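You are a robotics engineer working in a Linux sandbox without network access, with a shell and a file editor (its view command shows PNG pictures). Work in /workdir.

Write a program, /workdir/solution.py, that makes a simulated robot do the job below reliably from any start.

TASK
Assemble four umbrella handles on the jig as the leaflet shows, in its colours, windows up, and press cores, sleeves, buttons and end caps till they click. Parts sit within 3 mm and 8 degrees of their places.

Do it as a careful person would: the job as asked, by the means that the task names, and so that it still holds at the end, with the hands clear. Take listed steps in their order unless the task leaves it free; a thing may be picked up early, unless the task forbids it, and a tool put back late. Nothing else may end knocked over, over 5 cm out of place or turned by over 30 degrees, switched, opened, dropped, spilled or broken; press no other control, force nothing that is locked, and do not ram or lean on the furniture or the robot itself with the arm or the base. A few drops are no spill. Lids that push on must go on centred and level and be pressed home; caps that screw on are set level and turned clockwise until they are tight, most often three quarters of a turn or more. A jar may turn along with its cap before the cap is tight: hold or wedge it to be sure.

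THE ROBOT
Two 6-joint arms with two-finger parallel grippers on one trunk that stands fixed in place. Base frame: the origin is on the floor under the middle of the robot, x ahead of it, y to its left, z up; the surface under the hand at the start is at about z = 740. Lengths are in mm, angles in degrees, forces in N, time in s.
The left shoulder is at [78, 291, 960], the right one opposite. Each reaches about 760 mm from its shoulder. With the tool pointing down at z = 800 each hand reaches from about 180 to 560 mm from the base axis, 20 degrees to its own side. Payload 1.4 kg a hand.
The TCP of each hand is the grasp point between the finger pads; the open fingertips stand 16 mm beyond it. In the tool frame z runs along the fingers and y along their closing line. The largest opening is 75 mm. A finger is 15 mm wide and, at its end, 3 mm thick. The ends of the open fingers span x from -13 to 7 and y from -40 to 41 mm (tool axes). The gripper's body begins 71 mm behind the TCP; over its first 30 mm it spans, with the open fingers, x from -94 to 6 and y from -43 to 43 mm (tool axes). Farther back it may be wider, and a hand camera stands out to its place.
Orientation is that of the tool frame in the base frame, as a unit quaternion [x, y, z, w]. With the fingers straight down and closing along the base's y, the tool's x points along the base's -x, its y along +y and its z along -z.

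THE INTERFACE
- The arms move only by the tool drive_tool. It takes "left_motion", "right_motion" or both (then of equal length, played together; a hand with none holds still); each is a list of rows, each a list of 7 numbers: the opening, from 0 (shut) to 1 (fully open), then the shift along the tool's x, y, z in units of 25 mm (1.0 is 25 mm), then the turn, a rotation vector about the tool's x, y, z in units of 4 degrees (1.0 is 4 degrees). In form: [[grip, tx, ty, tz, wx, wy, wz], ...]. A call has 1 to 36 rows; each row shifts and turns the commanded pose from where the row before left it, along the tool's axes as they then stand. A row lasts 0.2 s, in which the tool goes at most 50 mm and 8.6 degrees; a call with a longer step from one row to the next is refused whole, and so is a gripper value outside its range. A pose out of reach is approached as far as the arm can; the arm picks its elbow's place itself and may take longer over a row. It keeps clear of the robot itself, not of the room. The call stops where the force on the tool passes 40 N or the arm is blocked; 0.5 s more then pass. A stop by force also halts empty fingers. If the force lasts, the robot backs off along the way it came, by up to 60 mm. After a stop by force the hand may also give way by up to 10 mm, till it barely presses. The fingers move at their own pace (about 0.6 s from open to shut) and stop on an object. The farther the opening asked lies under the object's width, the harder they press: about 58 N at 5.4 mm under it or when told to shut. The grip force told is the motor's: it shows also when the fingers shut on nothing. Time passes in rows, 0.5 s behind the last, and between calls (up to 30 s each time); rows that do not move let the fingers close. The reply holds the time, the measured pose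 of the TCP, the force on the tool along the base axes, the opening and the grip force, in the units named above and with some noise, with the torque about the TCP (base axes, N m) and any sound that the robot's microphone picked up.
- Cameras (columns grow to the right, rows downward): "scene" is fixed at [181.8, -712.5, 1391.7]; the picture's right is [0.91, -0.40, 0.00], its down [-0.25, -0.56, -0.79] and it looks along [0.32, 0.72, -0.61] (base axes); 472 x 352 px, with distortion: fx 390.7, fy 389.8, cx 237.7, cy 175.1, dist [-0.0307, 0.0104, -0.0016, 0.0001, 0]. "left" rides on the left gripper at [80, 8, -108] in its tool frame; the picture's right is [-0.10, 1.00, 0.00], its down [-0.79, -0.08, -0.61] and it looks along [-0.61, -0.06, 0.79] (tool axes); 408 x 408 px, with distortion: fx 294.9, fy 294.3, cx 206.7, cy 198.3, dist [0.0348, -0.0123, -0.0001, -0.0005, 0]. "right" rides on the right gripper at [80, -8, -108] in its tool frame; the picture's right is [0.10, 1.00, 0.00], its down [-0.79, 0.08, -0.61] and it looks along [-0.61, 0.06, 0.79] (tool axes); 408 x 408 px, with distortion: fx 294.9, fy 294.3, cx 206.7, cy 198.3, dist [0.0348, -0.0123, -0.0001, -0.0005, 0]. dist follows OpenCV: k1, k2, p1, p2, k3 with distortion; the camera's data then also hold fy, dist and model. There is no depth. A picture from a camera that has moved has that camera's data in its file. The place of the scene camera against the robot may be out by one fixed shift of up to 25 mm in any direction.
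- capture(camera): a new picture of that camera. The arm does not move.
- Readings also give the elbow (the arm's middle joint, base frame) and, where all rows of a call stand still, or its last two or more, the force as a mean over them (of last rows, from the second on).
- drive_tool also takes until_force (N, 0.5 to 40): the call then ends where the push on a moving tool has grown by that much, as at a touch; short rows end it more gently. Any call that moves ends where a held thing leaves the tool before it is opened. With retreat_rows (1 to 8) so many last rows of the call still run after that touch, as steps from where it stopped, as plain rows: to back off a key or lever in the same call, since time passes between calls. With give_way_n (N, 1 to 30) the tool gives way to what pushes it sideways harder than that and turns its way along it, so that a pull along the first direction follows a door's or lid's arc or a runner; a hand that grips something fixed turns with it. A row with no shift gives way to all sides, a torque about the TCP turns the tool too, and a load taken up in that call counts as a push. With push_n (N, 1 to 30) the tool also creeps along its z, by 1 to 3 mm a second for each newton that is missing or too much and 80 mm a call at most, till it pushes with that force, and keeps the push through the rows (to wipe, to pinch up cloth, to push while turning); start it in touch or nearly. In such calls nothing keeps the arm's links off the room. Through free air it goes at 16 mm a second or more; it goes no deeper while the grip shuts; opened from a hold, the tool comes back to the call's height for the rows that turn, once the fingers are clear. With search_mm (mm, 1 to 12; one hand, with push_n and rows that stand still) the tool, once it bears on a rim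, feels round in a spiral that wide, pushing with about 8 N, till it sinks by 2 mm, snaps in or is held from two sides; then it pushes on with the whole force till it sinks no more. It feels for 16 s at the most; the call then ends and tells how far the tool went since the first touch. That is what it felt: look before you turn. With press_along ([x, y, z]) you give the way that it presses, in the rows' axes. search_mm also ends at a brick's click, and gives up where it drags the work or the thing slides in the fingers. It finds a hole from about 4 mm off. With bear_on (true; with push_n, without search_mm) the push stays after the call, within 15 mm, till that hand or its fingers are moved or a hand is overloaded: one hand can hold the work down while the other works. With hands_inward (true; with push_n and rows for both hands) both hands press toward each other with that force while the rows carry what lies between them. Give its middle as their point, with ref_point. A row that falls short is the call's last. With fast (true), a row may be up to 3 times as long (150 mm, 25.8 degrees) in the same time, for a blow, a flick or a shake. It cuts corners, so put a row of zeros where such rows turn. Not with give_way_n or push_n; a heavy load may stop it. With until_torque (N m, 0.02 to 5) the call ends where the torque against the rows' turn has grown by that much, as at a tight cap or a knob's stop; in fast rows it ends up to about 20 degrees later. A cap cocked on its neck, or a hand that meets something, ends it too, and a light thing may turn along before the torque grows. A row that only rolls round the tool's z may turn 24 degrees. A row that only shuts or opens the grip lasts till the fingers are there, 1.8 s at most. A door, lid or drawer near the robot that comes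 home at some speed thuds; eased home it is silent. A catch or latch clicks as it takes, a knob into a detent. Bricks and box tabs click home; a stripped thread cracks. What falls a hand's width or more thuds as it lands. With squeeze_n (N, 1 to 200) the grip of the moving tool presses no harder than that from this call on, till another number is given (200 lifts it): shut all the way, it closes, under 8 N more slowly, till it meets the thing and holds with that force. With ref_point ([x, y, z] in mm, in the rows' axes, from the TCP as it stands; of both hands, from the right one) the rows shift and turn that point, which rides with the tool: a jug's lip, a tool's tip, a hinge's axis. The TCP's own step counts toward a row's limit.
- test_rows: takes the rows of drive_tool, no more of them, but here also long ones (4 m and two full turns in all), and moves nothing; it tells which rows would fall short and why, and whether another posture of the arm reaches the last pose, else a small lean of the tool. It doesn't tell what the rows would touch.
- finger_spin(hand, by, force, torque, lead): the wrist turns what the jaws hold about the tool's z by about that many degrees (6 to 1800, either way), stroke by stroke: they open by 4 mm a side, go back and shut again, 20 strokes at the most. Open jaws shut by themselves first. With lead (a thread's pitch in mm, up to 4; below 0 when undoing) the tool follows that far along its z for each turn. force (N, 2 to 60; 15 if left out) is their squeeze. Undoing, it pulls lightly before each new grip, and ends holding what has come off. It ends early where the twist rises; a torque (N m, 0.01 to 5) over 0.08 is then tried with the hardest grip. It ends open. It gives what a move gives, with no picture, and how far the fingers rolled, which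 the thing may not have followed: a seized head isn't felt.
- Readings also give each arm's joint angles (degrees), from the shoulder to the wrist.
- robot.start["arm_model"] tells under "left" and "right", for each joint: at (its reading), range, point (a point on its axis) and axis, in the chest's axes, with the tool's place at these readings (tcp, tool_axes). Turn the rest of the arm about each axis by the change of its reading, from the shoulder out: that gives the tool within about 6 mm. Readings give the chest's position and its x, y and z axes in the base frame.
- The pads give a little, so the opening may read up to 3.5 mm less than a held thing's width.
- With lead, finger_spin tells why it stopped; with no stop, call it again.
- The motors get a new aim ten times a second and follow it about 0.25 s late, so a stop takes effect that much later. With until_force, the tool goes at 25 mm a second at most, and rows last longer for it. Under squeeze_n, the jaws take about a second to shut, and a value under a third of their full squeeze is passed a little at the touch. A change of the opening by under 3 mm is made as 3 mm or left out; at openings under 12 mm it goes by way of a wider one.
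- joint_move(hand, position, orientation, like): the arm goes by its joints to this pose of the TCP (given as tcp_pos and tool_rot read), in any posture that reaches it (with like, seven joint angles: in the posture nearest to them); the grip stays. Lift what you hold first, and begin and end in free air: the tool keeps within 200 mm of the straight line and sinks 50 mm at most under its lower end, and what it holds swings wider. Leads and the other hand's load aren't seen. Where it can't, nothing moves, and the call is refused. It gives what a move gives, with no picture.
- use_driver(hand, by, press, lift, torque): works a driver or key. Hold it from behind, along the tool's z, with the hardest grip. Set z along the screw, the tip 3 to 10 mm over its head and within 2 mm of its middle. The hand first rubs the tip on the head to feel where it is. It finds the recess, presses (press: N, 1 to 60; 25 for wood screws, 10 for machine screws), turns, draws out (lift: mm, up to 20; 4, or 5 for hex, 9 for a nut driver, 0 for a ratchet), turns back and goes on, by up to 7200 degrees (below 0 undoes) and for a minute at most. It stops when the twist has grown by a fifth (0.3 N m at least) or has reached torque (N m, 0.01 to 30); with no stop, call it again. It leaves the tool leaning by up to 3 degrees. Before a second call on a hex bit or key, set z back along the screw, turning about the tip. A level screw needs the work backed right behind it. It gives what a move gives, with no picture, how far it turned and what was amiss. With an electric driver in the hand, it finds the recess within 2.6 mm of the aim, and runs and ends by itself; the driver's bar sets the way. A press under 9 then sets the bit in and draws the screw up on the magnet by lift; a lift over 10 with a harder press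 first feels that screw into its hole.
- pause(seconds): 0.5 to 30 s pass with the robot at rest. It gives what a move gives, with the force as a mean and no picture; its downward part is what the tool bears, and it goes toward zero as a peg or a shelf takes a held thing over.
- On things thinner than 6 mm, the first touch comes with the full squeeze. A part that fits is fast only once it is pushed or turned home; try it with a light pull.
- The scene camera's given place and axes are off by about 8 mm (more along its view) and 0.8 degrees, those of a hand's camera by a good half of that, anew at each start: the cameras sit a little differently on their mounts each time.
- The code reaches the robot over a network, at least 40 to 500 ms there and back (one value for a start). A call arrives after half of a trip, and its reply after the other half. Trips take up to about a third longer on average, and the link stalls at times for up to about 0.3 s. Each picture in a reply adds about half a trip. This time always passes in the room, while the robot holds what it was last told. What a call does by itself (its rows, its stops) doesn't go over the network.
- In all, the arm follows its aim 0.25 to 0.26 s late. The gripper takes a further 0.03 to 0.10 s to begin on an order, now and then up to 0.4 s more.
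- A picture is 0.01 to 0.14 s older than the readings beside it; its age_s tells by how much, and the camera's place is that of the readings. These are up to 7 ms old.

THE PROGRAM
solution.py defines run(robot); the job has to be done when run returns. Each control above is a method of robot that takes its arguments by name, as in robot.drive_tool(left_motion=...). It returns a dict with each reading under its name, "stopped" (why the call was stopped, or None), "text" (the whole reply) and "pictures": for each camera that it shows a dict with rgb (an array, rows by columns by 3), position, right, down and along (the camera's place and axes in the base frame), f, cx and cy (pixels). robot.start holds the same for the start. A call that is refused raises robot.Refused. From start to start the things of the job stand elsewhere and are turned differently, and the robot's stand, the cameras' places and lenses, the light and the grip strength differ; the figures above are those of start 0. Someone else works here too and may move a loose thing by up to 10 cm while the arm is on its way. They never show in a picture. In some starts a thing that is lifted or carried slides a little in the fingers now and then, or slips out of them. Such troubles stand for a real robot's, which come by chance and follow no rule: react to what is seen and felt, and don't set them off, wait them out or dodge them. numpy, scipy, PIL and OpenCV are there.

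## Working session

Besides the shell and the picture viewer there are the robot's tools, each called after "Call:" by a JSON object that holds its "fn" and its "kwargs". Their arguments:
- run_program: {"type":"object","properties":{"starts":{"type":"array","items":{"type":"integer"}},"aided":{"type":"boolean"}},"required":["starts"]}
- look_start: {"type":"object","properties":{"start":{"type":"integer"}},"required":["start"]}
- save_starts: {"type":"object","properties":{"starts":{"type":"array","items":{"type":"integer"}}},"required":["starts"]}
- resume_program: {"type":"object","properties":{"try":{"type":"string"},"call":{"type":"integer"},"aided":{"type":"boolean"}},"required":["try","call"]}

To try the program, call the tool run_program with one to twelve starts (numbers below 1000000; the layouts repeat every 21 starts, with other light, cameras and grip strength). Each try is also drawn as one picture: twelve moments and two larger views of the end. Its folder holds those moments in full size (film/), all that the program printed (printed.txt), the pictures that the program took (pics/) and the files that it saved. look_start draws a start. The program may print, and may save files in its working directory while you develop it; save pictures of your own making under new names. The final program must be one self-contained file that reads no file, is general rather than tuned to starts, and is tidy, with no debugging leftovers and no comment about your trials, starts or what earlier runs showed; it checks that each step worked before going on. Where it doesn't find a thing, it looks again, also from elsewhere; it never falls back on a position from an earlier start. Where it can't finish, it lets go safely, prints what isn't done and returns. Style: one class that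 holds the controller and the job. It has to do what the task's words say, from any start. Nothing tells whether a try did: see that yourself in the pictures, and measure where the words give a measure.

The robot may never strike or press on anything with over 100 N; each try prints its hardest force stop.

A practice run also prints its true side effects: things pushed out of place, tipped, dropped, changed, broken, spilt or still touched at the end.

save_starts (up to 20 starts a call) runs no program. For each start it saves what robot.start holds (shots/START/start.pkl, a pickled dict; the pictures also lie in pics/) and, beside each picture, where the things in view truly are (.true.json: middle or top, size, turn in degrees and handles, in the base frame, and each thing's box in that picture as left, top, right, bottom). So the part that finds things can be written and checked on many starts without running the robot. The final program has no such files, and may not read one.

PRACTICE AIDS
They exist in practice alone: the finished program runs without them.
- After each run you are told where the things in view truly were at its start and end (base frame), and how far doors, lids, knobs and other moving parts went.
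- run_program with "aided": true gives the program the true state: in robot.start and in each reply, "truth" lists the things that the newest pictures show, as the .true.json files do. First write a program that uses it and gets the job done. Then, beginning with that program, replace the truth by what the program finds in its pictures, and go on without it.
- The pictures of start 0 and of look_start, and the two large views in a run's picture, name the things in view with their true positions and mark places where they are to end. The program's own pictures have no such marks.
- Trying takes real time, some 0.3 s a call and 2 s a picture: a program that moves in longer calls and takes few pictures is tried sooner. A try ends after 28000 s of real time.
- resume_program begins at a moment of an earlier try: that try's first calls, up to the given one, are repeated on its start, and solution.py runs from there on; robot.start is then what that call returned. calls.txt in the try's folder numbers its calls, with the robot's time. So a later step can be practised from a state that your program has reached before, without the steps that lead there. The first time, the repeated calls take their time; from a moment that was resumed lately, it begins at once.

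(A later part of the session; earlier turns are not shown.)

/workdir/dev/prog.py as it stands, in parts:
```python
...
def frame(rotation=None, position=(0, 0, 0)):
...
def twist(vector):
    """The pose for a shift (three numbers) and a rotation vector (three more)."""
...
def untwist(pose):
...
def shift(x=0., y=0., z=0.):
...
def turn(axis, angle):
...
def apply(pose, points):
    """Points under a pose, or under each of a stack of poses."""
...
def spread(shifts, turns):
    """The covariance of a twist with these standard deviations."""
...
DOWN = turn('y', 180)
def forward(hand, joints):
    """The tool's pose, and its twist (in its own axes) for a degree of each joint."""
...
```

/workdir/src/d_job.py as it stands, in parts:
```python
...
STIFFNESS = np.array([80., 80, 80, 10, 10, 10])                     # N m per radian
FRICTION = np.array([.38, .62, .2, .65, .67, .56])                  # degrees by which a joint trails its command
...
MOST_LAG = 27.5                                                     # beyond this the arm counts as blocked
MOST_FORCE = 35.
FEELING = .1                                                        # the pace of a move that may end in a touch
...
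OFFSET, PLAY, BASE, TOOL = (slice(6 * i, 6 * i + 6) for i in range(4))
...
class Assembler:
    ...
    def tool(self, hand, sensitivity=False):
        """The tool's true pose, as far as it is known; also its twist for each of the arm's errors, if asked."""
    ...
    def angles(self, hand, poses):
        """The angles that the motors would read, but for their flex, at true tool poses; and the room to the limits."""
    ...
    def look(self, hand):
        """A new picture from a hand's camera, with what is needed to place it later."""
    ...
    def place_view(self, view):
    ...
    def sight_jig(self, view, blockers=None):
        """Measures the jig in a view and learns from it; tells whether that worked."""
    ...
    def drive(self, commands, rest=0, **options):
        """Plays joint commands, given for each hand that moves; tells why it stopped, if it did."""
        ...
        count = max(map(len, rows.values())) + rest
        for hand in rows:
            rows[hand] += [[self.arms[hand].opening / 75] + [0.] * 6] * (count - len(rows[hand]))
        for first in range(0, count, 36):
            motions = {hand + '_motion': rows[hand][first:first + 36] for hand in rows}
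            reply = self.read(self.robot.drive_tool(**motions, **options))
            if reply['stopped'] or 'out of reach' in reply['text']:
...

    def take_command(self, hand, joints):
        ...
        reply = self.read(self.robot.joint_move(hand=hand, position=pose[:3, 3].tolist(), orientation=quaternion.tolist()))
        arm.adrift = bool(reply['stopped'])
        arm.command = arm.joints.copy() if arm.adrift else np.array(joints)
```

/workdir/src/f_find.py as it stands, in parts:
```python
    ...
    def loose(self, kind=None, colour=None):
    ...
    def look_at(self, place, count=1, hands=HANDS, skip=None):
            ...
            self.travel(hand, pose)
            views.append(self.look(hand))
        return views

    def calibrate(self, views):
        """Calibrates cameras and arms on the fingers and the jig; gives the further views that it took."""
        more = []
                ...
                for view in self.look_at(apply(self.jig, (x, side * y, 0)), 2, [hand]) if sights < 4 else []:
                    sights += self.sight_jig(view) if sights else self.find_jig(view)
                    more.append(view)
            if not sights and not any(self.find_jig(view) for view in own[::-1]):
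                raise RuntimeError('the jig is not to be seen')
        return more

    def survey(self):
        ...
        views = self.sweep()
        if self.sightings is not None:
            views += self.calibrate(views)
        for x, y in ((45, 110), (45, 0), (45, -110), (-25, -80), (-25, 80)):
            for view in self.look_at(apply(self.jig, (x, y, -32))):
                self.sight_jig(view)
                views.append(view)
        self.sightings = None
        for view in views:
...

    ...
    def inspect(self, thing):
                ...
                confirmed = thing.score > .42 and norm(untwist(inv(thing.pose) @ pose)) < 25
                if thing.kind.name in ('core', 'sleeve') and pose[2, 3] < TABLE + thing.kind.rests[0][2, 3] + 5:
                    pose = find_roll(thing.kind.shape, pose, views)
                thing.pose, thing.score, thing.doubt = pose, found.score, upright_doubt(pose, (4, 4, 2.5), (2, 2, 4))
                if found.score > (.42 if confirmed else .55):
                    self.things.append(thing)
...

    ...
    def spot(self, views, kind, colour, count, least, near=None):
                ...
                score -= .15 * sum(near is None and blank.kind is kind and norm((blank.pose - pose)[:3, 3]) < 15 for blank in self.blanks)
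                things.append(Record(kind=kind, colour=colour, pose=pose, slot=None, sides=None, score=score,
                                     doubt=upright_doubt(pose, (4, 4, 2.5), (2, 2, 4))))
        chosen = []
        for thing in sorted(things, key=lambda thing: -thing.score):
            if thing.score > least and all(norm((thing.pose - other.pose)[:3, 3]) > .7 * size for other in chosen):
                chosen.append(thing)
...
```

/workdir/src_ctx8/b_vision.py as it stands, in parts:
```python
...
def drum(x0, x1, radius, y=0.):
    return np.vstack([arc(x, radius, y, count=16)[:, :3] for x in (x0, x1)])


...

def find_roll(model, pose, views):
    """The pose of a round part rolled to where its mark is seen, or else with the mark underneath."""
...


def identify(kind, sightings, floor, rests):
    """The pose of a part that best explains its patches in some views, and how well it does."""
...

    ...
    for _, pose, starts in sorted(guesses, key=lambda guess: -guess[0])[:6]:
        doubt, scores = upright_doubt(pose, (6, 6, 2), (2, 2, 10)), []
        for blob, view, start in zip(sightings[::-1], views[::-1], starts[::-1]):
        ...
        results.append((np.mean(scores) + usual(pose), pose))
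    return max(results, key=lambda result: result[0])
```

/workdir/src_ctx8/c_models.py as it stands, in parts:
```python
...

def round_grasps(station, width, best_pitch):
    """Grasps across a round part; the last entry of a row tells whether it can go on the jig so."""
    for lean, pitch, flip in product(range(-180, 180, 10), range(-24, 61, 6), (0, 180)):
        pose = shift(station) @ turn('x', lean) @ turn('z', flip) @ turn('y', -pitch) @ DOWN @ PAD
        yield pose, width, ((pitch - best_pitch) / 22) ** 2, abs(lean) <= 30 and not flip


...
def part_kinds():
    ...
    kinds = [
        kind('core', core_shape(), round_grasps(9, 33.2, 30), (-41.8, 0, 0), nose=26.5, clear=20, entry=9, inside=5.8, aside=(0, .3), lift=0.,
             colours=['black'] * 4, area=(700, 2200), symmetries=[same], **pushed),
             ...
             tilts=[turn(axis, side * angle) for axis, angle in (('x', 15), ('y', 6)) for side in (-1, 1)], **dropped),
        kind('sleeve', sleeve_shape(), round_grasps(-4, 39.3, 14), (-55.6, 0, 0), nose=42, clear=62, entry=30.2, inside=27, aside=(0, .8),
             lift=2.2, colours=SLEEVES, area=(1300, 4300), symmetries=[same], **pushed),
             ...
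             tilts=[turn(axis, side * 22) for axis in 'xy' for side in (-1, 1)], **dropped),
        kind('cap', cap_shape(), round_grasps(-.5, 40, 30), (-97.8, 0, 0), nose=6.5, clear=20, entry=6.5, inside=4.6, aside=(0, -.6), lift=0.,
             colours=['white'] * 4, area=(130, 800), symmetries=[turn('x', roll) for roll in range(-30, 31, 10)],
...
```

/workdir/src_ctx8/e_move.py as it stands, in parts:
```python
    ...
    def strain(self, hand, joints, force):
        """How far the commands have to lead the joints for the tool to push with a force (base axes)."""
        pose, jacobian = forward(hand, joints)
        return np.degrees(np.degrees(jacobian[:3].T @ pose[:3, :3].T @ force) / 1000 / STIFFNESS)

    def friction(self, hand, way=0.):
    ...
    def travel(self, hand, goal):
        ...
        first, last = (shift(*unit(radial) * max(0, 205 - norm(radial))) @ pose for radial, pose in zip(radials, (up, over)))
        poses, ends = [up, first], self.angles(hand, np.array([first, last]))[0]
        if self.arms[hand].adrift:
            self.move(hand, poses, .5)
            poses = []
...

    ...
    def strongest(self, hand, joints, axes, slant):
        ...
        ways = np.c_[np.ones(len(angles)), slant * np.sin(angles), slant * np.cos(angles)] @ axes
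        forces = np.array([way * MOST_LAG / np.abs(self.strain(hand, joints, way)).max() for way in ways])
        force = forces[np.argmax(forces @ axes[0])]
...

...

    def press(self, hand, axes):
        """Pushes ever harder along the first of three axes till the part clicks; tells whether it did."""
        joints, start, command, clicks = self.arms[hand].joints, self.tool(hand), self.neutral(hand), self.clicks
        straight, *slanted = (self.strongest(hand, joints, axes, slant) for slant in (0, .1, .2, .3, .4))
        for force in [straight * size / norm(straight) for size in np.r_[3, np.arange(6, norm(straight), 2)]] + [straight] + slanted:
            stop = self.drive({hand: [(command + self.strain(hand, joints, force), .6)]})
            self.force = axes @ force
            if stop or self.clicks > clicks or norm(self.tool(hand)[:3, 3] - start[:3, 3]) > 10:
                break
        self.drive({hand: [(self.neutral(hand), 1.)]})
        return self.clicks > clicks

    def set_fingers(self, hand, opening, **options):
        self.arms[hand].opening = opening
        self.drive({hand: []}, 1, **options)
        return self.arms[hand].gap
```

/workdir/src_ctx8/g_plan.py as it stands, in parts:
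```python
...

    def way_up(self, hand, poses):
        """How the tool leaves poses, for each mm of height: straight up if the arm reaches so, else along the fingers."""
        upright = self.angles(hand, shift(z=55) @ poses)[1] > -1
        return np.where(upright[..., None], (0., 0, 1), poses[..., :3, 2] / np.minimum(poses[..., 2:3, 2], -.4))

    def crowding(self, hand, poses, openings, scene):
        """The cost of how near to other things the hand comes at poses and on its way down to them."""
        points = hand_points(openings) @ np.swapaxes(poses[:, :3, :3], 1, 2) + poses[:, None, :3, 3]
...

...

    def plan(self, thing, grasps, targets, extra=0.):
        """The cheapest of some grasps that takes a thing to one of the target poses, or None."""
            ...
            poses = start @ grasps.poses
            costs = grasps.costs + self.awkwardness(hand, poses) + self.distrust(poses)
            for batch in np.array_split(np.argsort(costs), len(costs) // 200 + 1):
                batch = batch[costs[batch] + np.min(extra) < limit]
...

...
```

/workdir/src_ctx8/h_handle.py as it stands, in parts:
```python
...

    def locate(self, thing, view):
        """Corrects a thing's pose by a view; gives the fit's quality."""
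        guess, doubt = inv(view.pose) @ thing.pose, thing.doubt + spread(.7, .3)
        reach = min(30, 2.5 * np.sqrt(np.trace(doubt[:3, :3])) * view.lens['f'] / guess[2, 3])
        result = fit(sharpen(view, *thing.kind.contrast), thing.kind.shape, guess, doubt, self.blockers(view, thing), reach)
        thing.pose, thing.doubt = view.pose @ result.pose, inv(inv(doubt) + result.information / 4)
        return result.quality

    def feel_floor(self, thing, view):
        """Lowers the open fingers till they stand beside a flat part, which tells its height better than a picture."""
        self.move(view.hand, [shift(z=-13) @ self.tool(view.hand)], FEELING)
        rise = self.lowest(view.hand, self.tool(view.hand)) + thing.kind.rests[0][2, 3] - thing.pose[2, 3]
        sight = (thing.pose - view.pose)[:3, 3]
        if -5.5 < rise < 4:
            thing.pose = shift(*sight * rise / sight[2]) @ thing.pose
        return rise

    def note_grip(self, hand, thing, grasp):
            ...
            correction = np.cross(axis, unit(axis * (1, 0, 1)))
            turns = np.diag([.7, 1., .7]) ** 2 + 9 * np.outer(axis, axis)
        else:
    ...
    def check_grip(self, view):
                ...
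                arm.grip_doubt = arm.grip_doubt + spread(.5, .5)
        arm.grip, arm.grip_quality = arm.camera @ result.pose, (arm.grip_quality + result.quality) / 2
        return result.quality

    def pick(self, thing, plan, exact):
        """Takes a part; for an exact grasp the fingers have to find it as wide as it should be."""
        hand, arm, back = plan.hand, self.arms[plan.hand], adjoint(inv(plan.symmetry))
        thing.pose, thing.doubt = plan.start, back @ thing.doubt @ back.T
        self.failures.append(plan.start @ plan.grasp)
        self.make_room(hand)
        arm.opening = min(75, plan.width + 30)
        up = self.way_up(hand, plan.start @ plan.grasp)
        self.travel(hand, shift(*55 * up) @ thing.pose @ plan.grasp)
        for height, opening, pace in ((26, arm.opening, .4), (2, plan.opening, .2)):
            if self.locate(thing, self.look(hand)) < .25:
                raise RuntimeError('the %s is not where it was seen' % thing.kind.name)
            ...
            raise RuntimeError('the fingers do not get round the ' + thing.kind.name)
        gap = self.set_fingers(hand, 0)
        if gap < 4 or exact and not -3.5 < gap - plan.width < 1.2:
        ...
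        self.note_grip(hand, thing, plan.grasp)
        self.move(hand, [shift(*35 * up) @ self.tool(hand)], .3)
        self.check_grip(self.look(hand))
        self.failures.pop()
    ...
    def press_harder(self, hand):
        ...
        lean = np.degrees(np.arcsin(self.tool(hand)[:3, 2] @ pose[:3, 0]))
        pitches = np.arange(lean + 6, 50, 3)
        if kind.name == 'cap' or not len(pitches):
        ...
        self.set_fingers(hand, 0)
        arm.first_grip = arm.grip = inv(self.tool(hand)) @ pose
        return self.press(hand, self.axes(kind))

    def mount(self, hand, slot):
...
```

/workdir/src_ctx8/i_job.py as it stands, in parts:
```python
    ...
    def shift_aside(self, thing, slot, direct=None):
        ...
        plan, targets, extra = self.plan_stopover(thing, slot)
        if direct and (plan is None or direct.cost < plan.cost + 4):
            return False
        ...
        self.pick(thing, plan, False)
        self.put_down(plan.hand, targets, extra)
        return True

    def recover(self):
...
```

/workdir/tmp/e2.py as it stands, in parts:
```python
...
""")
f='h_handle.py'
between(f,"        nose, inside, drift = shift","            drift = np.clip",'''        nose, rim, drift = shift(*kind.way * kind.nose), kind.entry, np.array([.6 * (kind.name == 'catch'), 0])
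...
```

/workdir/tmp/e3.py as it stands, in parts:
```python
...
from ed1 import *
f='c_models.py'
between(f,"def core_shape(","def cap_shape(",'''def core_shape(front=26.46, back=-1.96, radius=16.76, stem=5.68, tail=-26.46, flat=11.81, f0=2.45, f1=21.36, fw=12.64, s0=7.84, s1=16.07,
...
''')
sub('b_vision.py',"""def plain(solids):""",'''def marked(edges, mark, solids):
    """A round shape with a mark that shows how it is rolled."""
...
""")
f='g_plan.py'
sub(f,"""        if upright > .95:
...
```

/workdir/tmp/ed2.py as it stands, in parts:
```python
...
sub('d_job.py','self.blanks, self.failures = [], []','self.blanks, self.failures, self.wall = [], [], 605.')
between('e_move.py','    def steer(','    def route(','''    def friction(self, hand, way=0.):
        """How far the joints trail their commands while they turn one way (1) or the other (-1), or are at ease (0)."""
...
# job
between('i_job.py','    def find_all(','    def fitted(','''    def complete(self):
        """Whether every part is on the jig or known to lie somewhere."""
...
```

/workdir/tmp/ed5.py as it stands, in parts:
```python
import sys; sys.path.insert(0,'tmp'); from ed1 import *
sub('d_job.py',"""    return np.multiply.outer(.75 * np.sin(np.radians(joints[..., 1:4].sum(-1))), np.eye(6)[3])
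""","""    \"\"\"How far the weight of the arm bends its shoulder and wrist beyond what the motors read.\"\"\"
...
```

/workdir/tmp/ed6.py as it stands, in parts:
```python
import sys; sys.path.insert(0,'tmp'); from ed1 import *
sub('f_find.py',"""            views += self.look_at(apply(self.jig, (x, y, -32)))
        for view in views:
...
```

```bash
cd /workdir && cat > tmp/ed7.py <<'EOF'
import sys; sys.path.insert(0,'tmp'); from ed1 import *
# ---- vision
sub('b_vision.py',"arc(x, radius, y, count=16)[:, :3]","arc(x, radius, y, start=11.25, end=371.25, count=16)[:, :3]")
between('b_vision.py',"def find_roll(","def identify(",'''def measure(view, kind, pose, doubt, **options):
    """Fits a part to a view, which tells its distance only roughly; `place` and `doubt` are what is then known of it."""
    guess = inv(view.pose) @ pose
    sight = np.r_[inv(guess)[:3, 3], 0, 0, 0]
    depth = np.outer(sight, sight) * .16 / kind.area[1]
    result = fit(view, kind.shape, guess, doubt + depth, **options)
    result.place = pose @ twist(doubt @ inv(doubt + depth) @ untwist(inv(guess) @ result.pose))
    result.doubt = inv(inv(doubt) + inv(inv(result.information / 4 + 1e-6 * np.eye(6)) + depth))
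    return result


def mark_scores(view, model, pose, rolls):
    """How clearly a round part's mark shows at each of some rolls; the pose is in the camera's frame."""
    fits = [fit(view, model.mark, pose @ turn('x', roll), spread(.4, [1.5, .3, .3]), widths=(1.6, 1, 1)) for roll in rolls]
    return np.array([result.support * (1 - .25 / max(result.quality, .01)) for result in fits])


def find_roll(model, pose, views, unseen):
    """The pose of a round part rolled to where its mark is seen, or else by the angle `unseen`."""
    rolls, scores = np.arange(-90, 91, 5), 0
    for view in map(sharpen, views):
        body = fit(view, model, inv(view.pose) @ pose, upright_doubt(pose, (6, 6, 3), (.1, 2, 4)), reach=12).pose
        scores += mark_scores(view, model, body, rolls) + 3 * (np.abs(rolls) < 8)
    return pose @ turn('x', rolls[np.argmax(scores)] if scores.max() > 10 * len(views) else unseen)


''')
between('b_vision.py',"        doubt, scores = upright_doubt(pose, (6, 6, 2), (2, 2, 10)), []","    return max(results",'''        doubt, scores, places = upright_doubt(pose, (6, 6, 1.5), (2, 2, 10)), [], []
        for blob, view, start in zip(sightings[::-1], views[::-1], starts[::-1]):
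            sight = view.pose[:3, :3] @ start[:3, 3]
            place = view.pose[:3, 3] + sight * (pose[2, 3] - view.pose[2, 3]) / sight[2]
            result = measure(view, kind, frame(pose[:3, :3], place), doubt, widths=(2.5, 2, 1.4, 1, 1))
            scores.append(.7 * overlap(blob, result.pose, kind.patch)[0] + .4 * result.quality)
            places.append(result.place[:3, 3])
            pose = frame(result.place[:3, :3], pose[:3, 3])
        place = np.average(places, 0, [blob.range ** -4. for blob in sightings[::-1]])
        results.append((np.mean(scores) + usual(pose), frame(pose[:3, :3], place)))
''')
# ---- models
sub('c_models.py','''def round_grasps(station, width, best_pitch):
    """Grasps across a round part; the last entry of a row tells whether it can go on the jig so."""
    for lean, pitch, flip in product(range(-180, 180, 10), range(-24, 61, 6), (0, 180)):
        pose = shift(station) @ turn('x', lean) @ turn('z', flip) @ turn('y', -pitch) @ DOWN @ PAD
        yield pose, width, ((pitch - best_pitch) / 22) ** 2, abs(lean) <= 30 and not flip
''','''def round_grasps(station, width, best_pitch, most_pitch):
    """Grasps across a round part; the last entry of a row tells whether it can go on the jig so."""
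    for lean, pitch, flip in product(range(-180, 180, 10), range(-24, 61, 6), (0, 180)):
        pose = shift(station) @ turn('x', lean) @ turn('z', flip) @ turn('y', -pitch) @ DOWN @ PAD
        yield pose, width, ((pitch - best_pitch) / 18) ** 2, abs(lean) <= 30 and pitch <= most_pitch and not flip
''')
sub('c_models.py',"round_grasps(9, 33.2, 30)","round_grasps(9, 33.2, 25, 42)")
sub('c_models.py',"round_grasps(-4, 39.3, 14)","round_grasps(-4, 39.3, 14, 42)")
sub('c_models.py',"round_grasps(-.5, 40, 30)","round_grasps(-.5, 40, 30, 54)")
# ---- motors
sub('d_job.py','''                for hand in rows:
                    self.arms[hand].command, self.arms[hand].adrift = self.arms[hand].joints.copy(), True
                return reply['stopped'] or 'out of reach'
        return None
''','''                return self.note_stop(reply)
        return None

    def note_stop(self, reply):
        """A stop leaves both arms commanded to about where they are; gives its reason."""
        for arm in self.arms.values():
            arm.command, arm.adrift = arm.joints.copy(), True
        return reply['stopped'] or 'out of reach'
''')
sub('d_job.py','''        arm.adrift = bool(reply['stopped'])
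        arm.command = arm.joints.copy() if arm.adrift else np.array(joints)
''','''        arm.command, arm.adrift = np.array(joints), False
        if reply['stopped']:
            self.note_stop(reply)
''')
sub('d_job.py',"MOST_FORCE = 35.","MOST_FORCE = 42.")
sub('e_move.py','''        """How far the commands have to lead the joints for the tool to push with a force (base axes)."""
        pose, jacobian = forward(hand, joints)
        return np.degrees(np.degrees(jacobian[:3].T @ pose[:3, :3].T @ force) / 1000 / STIFFNESS)
''','''        """How far the commands have to lead the joints for the tool to push with a force (base axes), or with each of some."""
        pose, jacobian = forward(hand, joints + self.errors[self.arms[hand].span][OFFSET])
        return np.degrees(np.degrees(force @ pose[:3, :3] @ jacobian[:3]) / 1000 / STIFFNESS)
''')
sub('e_move.py',"forces = np.array([way * MOST_LAG / np.abs(self.strain(hand, joints, way)).max() for way in ways])","forces = ways * MOST_LAG / np.abs(self.strain(hand, joints, ways)).max(1, keepdims=True)")
sub('e_move.py',"""        poses, ends = [up, first], self.angles(hand, np.array([first, last]))[0]
""","""        poses, ends = [up, first], self.angles(hand, np.array([first, last]))[0]
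        self.arms[hand].drag[0] /= 2
""")
between('e_move.py',"    def press(self","    def set_fingers",'''    def press(self, hand, axes):
        """Pushes ever harder along the first of three axes till the part clicks; tells whether it did.

        At the wrist's limit the push slants, and the big joints are rocked to free them of their friction.
        """
        joints, start, command, clicks = self.arms[hand].joints, self.tool(hand), self.neutral(hand), self.clicks
        straight, *slanted = (self.strongest(hand, joints, axes, slant) for slant in (0, .15, .3, .45))
        rocks = np.vstack([np.zeros(6), np.kron(np.eye(6)[:3], [[1], [-1]]) * FRICTION * 2, np.zeros(6)])
        steps = [(straight * size / norm(straight), rocks[:1]) for size in np.r_[4, np.arange(10, norm(straight) - 1, 4)]]
        for force, leads in steps + [(force, rocks) for force in [straight] + slanted]:
            stop = self.drive({hand: [(command + self.strain(hand, joints, force) + lead, .6) for lead in leads]})
            self.force = axes @ force
            if stop or self.clicks > clicks or norm(self.tool(hand)[:3, 3] - start[:3, 3]) > 16:
                break
        self.drive({hand: [(self.neutral(hand), 1.)]})
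        return self.clicks > clicks

''')
# ---- finding
sub('f_find.py','''            views.append(self.look(hand))
        return views
''','''            views.append(self.look(hand))
            if self.sightings is None:
                self.sight_jig(views[-1], self.blockers(views[-1]))
        return views
''')
sub('f_find.py','''                self.sight_jig(view)
                views.append(view)
        self.sightings = None
        for view in views:
            self.place_view(view)
''','''                if self.sightings is not None:
                    self.sight_jig(view)
                views.append(view)
        for view in views if self.sightings is not None else []:
            self.place_view(view)
        self.sightings = None
''')
sub('f_find.py','''                if thing.kind.name in ('core', 'sleeve') and pose[2, 3] < TABLE + thing.kind.rests[0][2, 3] + 5:
                    pose = find_roll(thing.kind.shape, pose, views)
                thing.pose, thing.score, thing.doubt = pose, found.score, upright_doubt(pose, (4, 4, 2.5), (2, 2, 4))
''','''                if thing.kind.name in ('core', 'sleeve'):
                    on_holder = pose[2, 3] > TABLE + thing.kind.rests[0][2, 3] + 5
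                    pose = find_roll(thing.kind.shape, pose, views, 0 if confirmed or on_holder else 170)
                thing.pose, thing.score, thing.doubt = pose, found.score, upright_doubt(pose, (3, 3, 1.7), (2, 2, 4))
''')
sub('f_find.py',"slot=None, sides=None, score=score,","slot=None, sides=None, moves=0, score=score,")
sub('f_find.py',"upright_doubt(pose, (4, 4, 2.5), (2, 2, 4))))","upright_doubt(pose, (3, 3, 1.7), (2, 2, 4))))")
sub('f_find.py',"> .7 * size for other in chosen):","> .6 * size for other in chosen + self.loose(kind.name)):")
# ---- planning
between('g_plan.py',"    def way_up(","    def crowding(",'''    def way_up(self, hand, poses):
        """How the tool leaves poses, for each mm of height: between the fingers, as steeply as the arm's reach lets it."""
        upright = self.angles(hand, shift(z=55) @ poses)[1] > -1
        ways = np.where(upright[..., None], (0, 0, 1) - poses[..., :3, 1] * poses[..., 2:3, 1], -poses[..., :3, 2])
        return ways / np.maximum(ways[..., 2:], .4)

''')
sub('g_plan.py','''    def plan(self, thing''','''    def blindness(self, hand, poses, place):
        """The cost of tool poses from which the jig's wall hides a place."""
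        wall = self.work.planes[:1] @ inv(self.jig) @ shift(*place)
        return 2 * hidden((poses @ self.arms[hand].camera)[:, :3, 3] - place, wall, 0)

    def weakness(self, hand, kind, poses):
        """The cost of tool poses in which the wrist could hardly press a part home."""
        axes = self.axes(kind)
        return np.array([max(0, 31 - self.strongest(hand, joints, axes, .3) @ axes[0]) / 2 for joints in self.angles(hand, poses)[0]])

    def plan(self, thing''')
sub('g_plan.py','''            costs = grasps.costs + self.awkwardness(hand, poses) + self.distrust(poses)
''','''            costs = grasps.costs + self.awkwardness(hand, poses) + self.distrust(poses) + self.blindness(hand, poses, start[:3, 3])
            if grasps is self.kinds['cap'].fitting:
                costs += self.weakness(hand, thing.kind, targets[0] @ grasps.poses)
''')
# ---- handling
between('h_handle.py',"    def locate(self","    def feel_floor(",'''    def locate(self, thing, view):
        """Corrects a thing's pose by a view, unless it is hidden there; tells whether the view agrees with it."""
        self.sight_jig(view, self.blockers(view))
        guess, doubt = inv(view.pose) @ thing.pose, thing.doubt + spread(.7, .3)
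        blockers = self.surroundings(thing).planes @ shift(z=2.5) @ view.pose
        seen, unhidden = (len(visible(view, guess, thing.kind.shape, planes)[0]) for planes in (blockers, None))
        if seen < max(12, .55 * unhidden):
            return True
        reach = min(30, 2.5 * np.sqrt(np.trace(doubt[:3, :3])) * view.lens['f'] / guess[2, 3])
        result = measure(sharpen(view, *thing.kind.contrast), thing.kind, thing.pose, doubt, blockers=blockers, reach=reach)
        if result.quality > .25:
            thing.pose, thing.doubt = result.place, result.doubt
        return result.quality > .25

''')
sub('h_handle.py',"turns = np.diag([.7, 1., .7]) ** 2 + 9 * np.outer(axis, axis)","turns = np.diag([.7, 1., .7]) ** 2")
sub('h_handle.py','''        arm.grip, arm.grip_quality = arm.camera @ result.pose, (arm.grip_quality + result.quality) / 2
        return result.quality
''','''        arm.grip, arm.grip_quality = arm.camera @ result.pose, (arm.grip_quality + result.quality) / 2
        if kind.name in ('core', 'sleeve') and arm.grip[2, 0] < .63:
            self.check_roll(arm, sharp)
        return result.quality

    @staticmethod
    def check_roll(arm, view):
        """Corrects the roll of a held core or sleeve if its slot or window clearly shows elsewhere than it should."""
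        rolls = np.arange(-54, 55, 3)
        scores = mark_scores(view, arm.held.kind.shape, inv(arm.camera) @ arm.grip, rolls)
        if scores.max() > 1.3 * scores[np.abs(rolls) < 2].max(initial=0) + 4:
            roll = turn('x', rolls[np.argmax(scores)])
            arm.grip, arm.first_grip, arm.held.pose = arm.grip @ roll, arm.first_grip @ roll, arm.held.pose @ roll
''')
between('h_handle.py',"        for height, opening, pace in ((26","        gap = self.set_fingers(hand, 0)",'''        for height, opening, pace in ((26, arm.opening, .4), (4, plan.opening, .2)):
            if not self.locate(thing, self.look(hand)):
                raise RuntimeError('the %s is not where it was seen' % thing.kind.name)
            arm.opening = opening
            self.move(hand, [shift(*height * up) @ thing.pose @ plan.grasp], pace)
        view = self.look(hand)
        self.locate(thing, view)
        if exact and thing.kind.name == 'button':
            self.feel_floor(thing, view)
        floor = apply(thing.pose, np.vstack(thing.kind.shape.solids))[:, 2].min()
        hover = np.clip(floor + 3 - self.lowest(hand, thing.pose @ plan.grasp), 0, 4)
        if self.settle(hand, shift(*hover * up) @ thing.pose @ plan.grasp, (1.2, 1, .8, 2.5, 2.5, 2.5)) > 7:
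            raise RuntimeError('the fingers do not get round the ' + thing.kind.name)
        if hover > .7:
            self.move(hand, [shift(*-hover * up) @ self.tool(hand)], FEELING)
''')
sub('h_handle.py',"        self.move(hand, [shift(*35 * up) @ self.tool(hand)], .3)\n","        self.move(hand, [shift(*way) @ self.tool(hand) for way in ((0, 0, 7), 35 * up)], .3)\n")
sub('h_handle.py',"pitches = np.arange(lean + 6, 50, 3)","pitches = np.arange(lean + 6, 57, 3)")
sub('h_handle.py',"        arm.first_grip = arm.grip = inv(self.tool(hand)) @ pose\n","        arm.first_grip = arm.grip = inv(self.tool(hand)) @ pose\n        arm.grip_quality = 0.\n")
sub('i_job.py',"direct.cost < plan.cost + 4):","direct.cost < plan.cost + 4 + 5 * thing.moves):")
sub('i_job.py',"        self.put_down(plan.hand, targets, extra)\n","        self.put_down(plan.hand, targets, extra)\n        thing.moves += 1\n")
EOF
python tmp/ed7.py && python build.py && cat tmp/s1.py && cat tmp/i1.py
```

```text
# usage: run start call[:x,y]...   draws looks with the model of the jig and held part
from v1 import *
run,s=sys.argv[1],int(sys.argv[2]); L=looks(run,s); K=part_kinds(); ims=[]
size=int(os.environ.get('SZ',400)); sc=float(os.environ.get('SC',3)); ov=int(os.environ.get('OV',1))
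for a in sys.argv[3:]:
    n=int(a); n=min({d['n'] for d in L},key=lambda m:abs(m-n)); D=[d for d in L if d['n']==n]; d=D[-1]; v=lview(d); items=[]
    loc=[e for e in D if e['tag']=='loc']
    if loc: items.append((inv(loc[-1]['pose'])@loc[-1]['thing'],K[loc[-1]['kind']].shape,(0,255,0)))
    elif d['grip'] is not None: items.append((inv(d['camera'])@d['grip'],K[d['held']].shape,(0,255,0)))
    items.append((inv(d['pose'])@d['jig'],jig_shape(),(0,0,255)))
    c=project(v.lens,items[0][0][:3,3]) if len(items)>1 else project(v.lens,apply(inv(d['camera']),(0,0,40)))
    ims.append(label(draw(v,items if ov else [],sc,crop=c,size=size),'%d %s'%(n,d['h'])))
cv2.imwrite('tmp/o.png',grid(ims,int(os.environ.get('COLS',4))))
from v1 import *
import prog
cases=[(0,105,'catch',(497,10,761)),(3,207,'core',(306,-167,764)),(5,80,'core',(336,-196,767)),(5,79,'core',(306,-355,764)),(13,83,'core',(311,-230,766)),(14,159,'core',(355,-283,767)),(2,155,'core',(355,-102,763))]
import re
cases=[]
for s in (0,2,3,5,13,14):
    for m in re.finditer(r'inspect\[(\d+)\] (\w+) (core|catch) \((\S+) (\S+) (\S+)\).*NONE',open(f'runs/022_start{s}/out.txt').read()):
        if int(m[1])<600: cases.append((s,int(m[1]),m[3],np.array([float(m[i]) for i in(4,5,6)])))
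ims=[]
for s,n,k,p in cases:
    L=[d for d in looks('022',s) if d['tag']=='look' and d['n']<=n][-2:]
    NN=sorted(int(f[-8:-4]) for f in glob.glob(f"runs/022_start{s}/state_*")); N=max([x for x in NN if x<n] or NN[:1])
    A=state("022",s,N); A.wall=650; th=min(A.loose(k),key=lambda t:norm(t.pose[:3,3]-p)); A.forget([th]); V=[lview(d) for d in L]
    f=A.spot(V,th.kind,th.colour,3,.1,p); print(s,n,k,p,[(t.pose[:3,3].round(),round(t.score,2)) for t in f])
    for v in V:
        mask=patches(v,th.colour); B=blobs(v,mask,p[2],10,1e5); c=project(v.lens,apply(inv(v.pose),p))
        im=draw(v,[],1); m=mask[::-1,::-1]; e=m&~(cv2.erode(np.uint8(m),np.ones((3,3)))>0); im[e]=(0,255,0); cv2.circle(im,(407-int(c[0]),407-int(c[1])),3,(0,0,255),-1)
        ims.append(label(im,'%d %d'%(s,v.n)))
cv2.imwrite('tmp/o.png',grid(ims,4))
```

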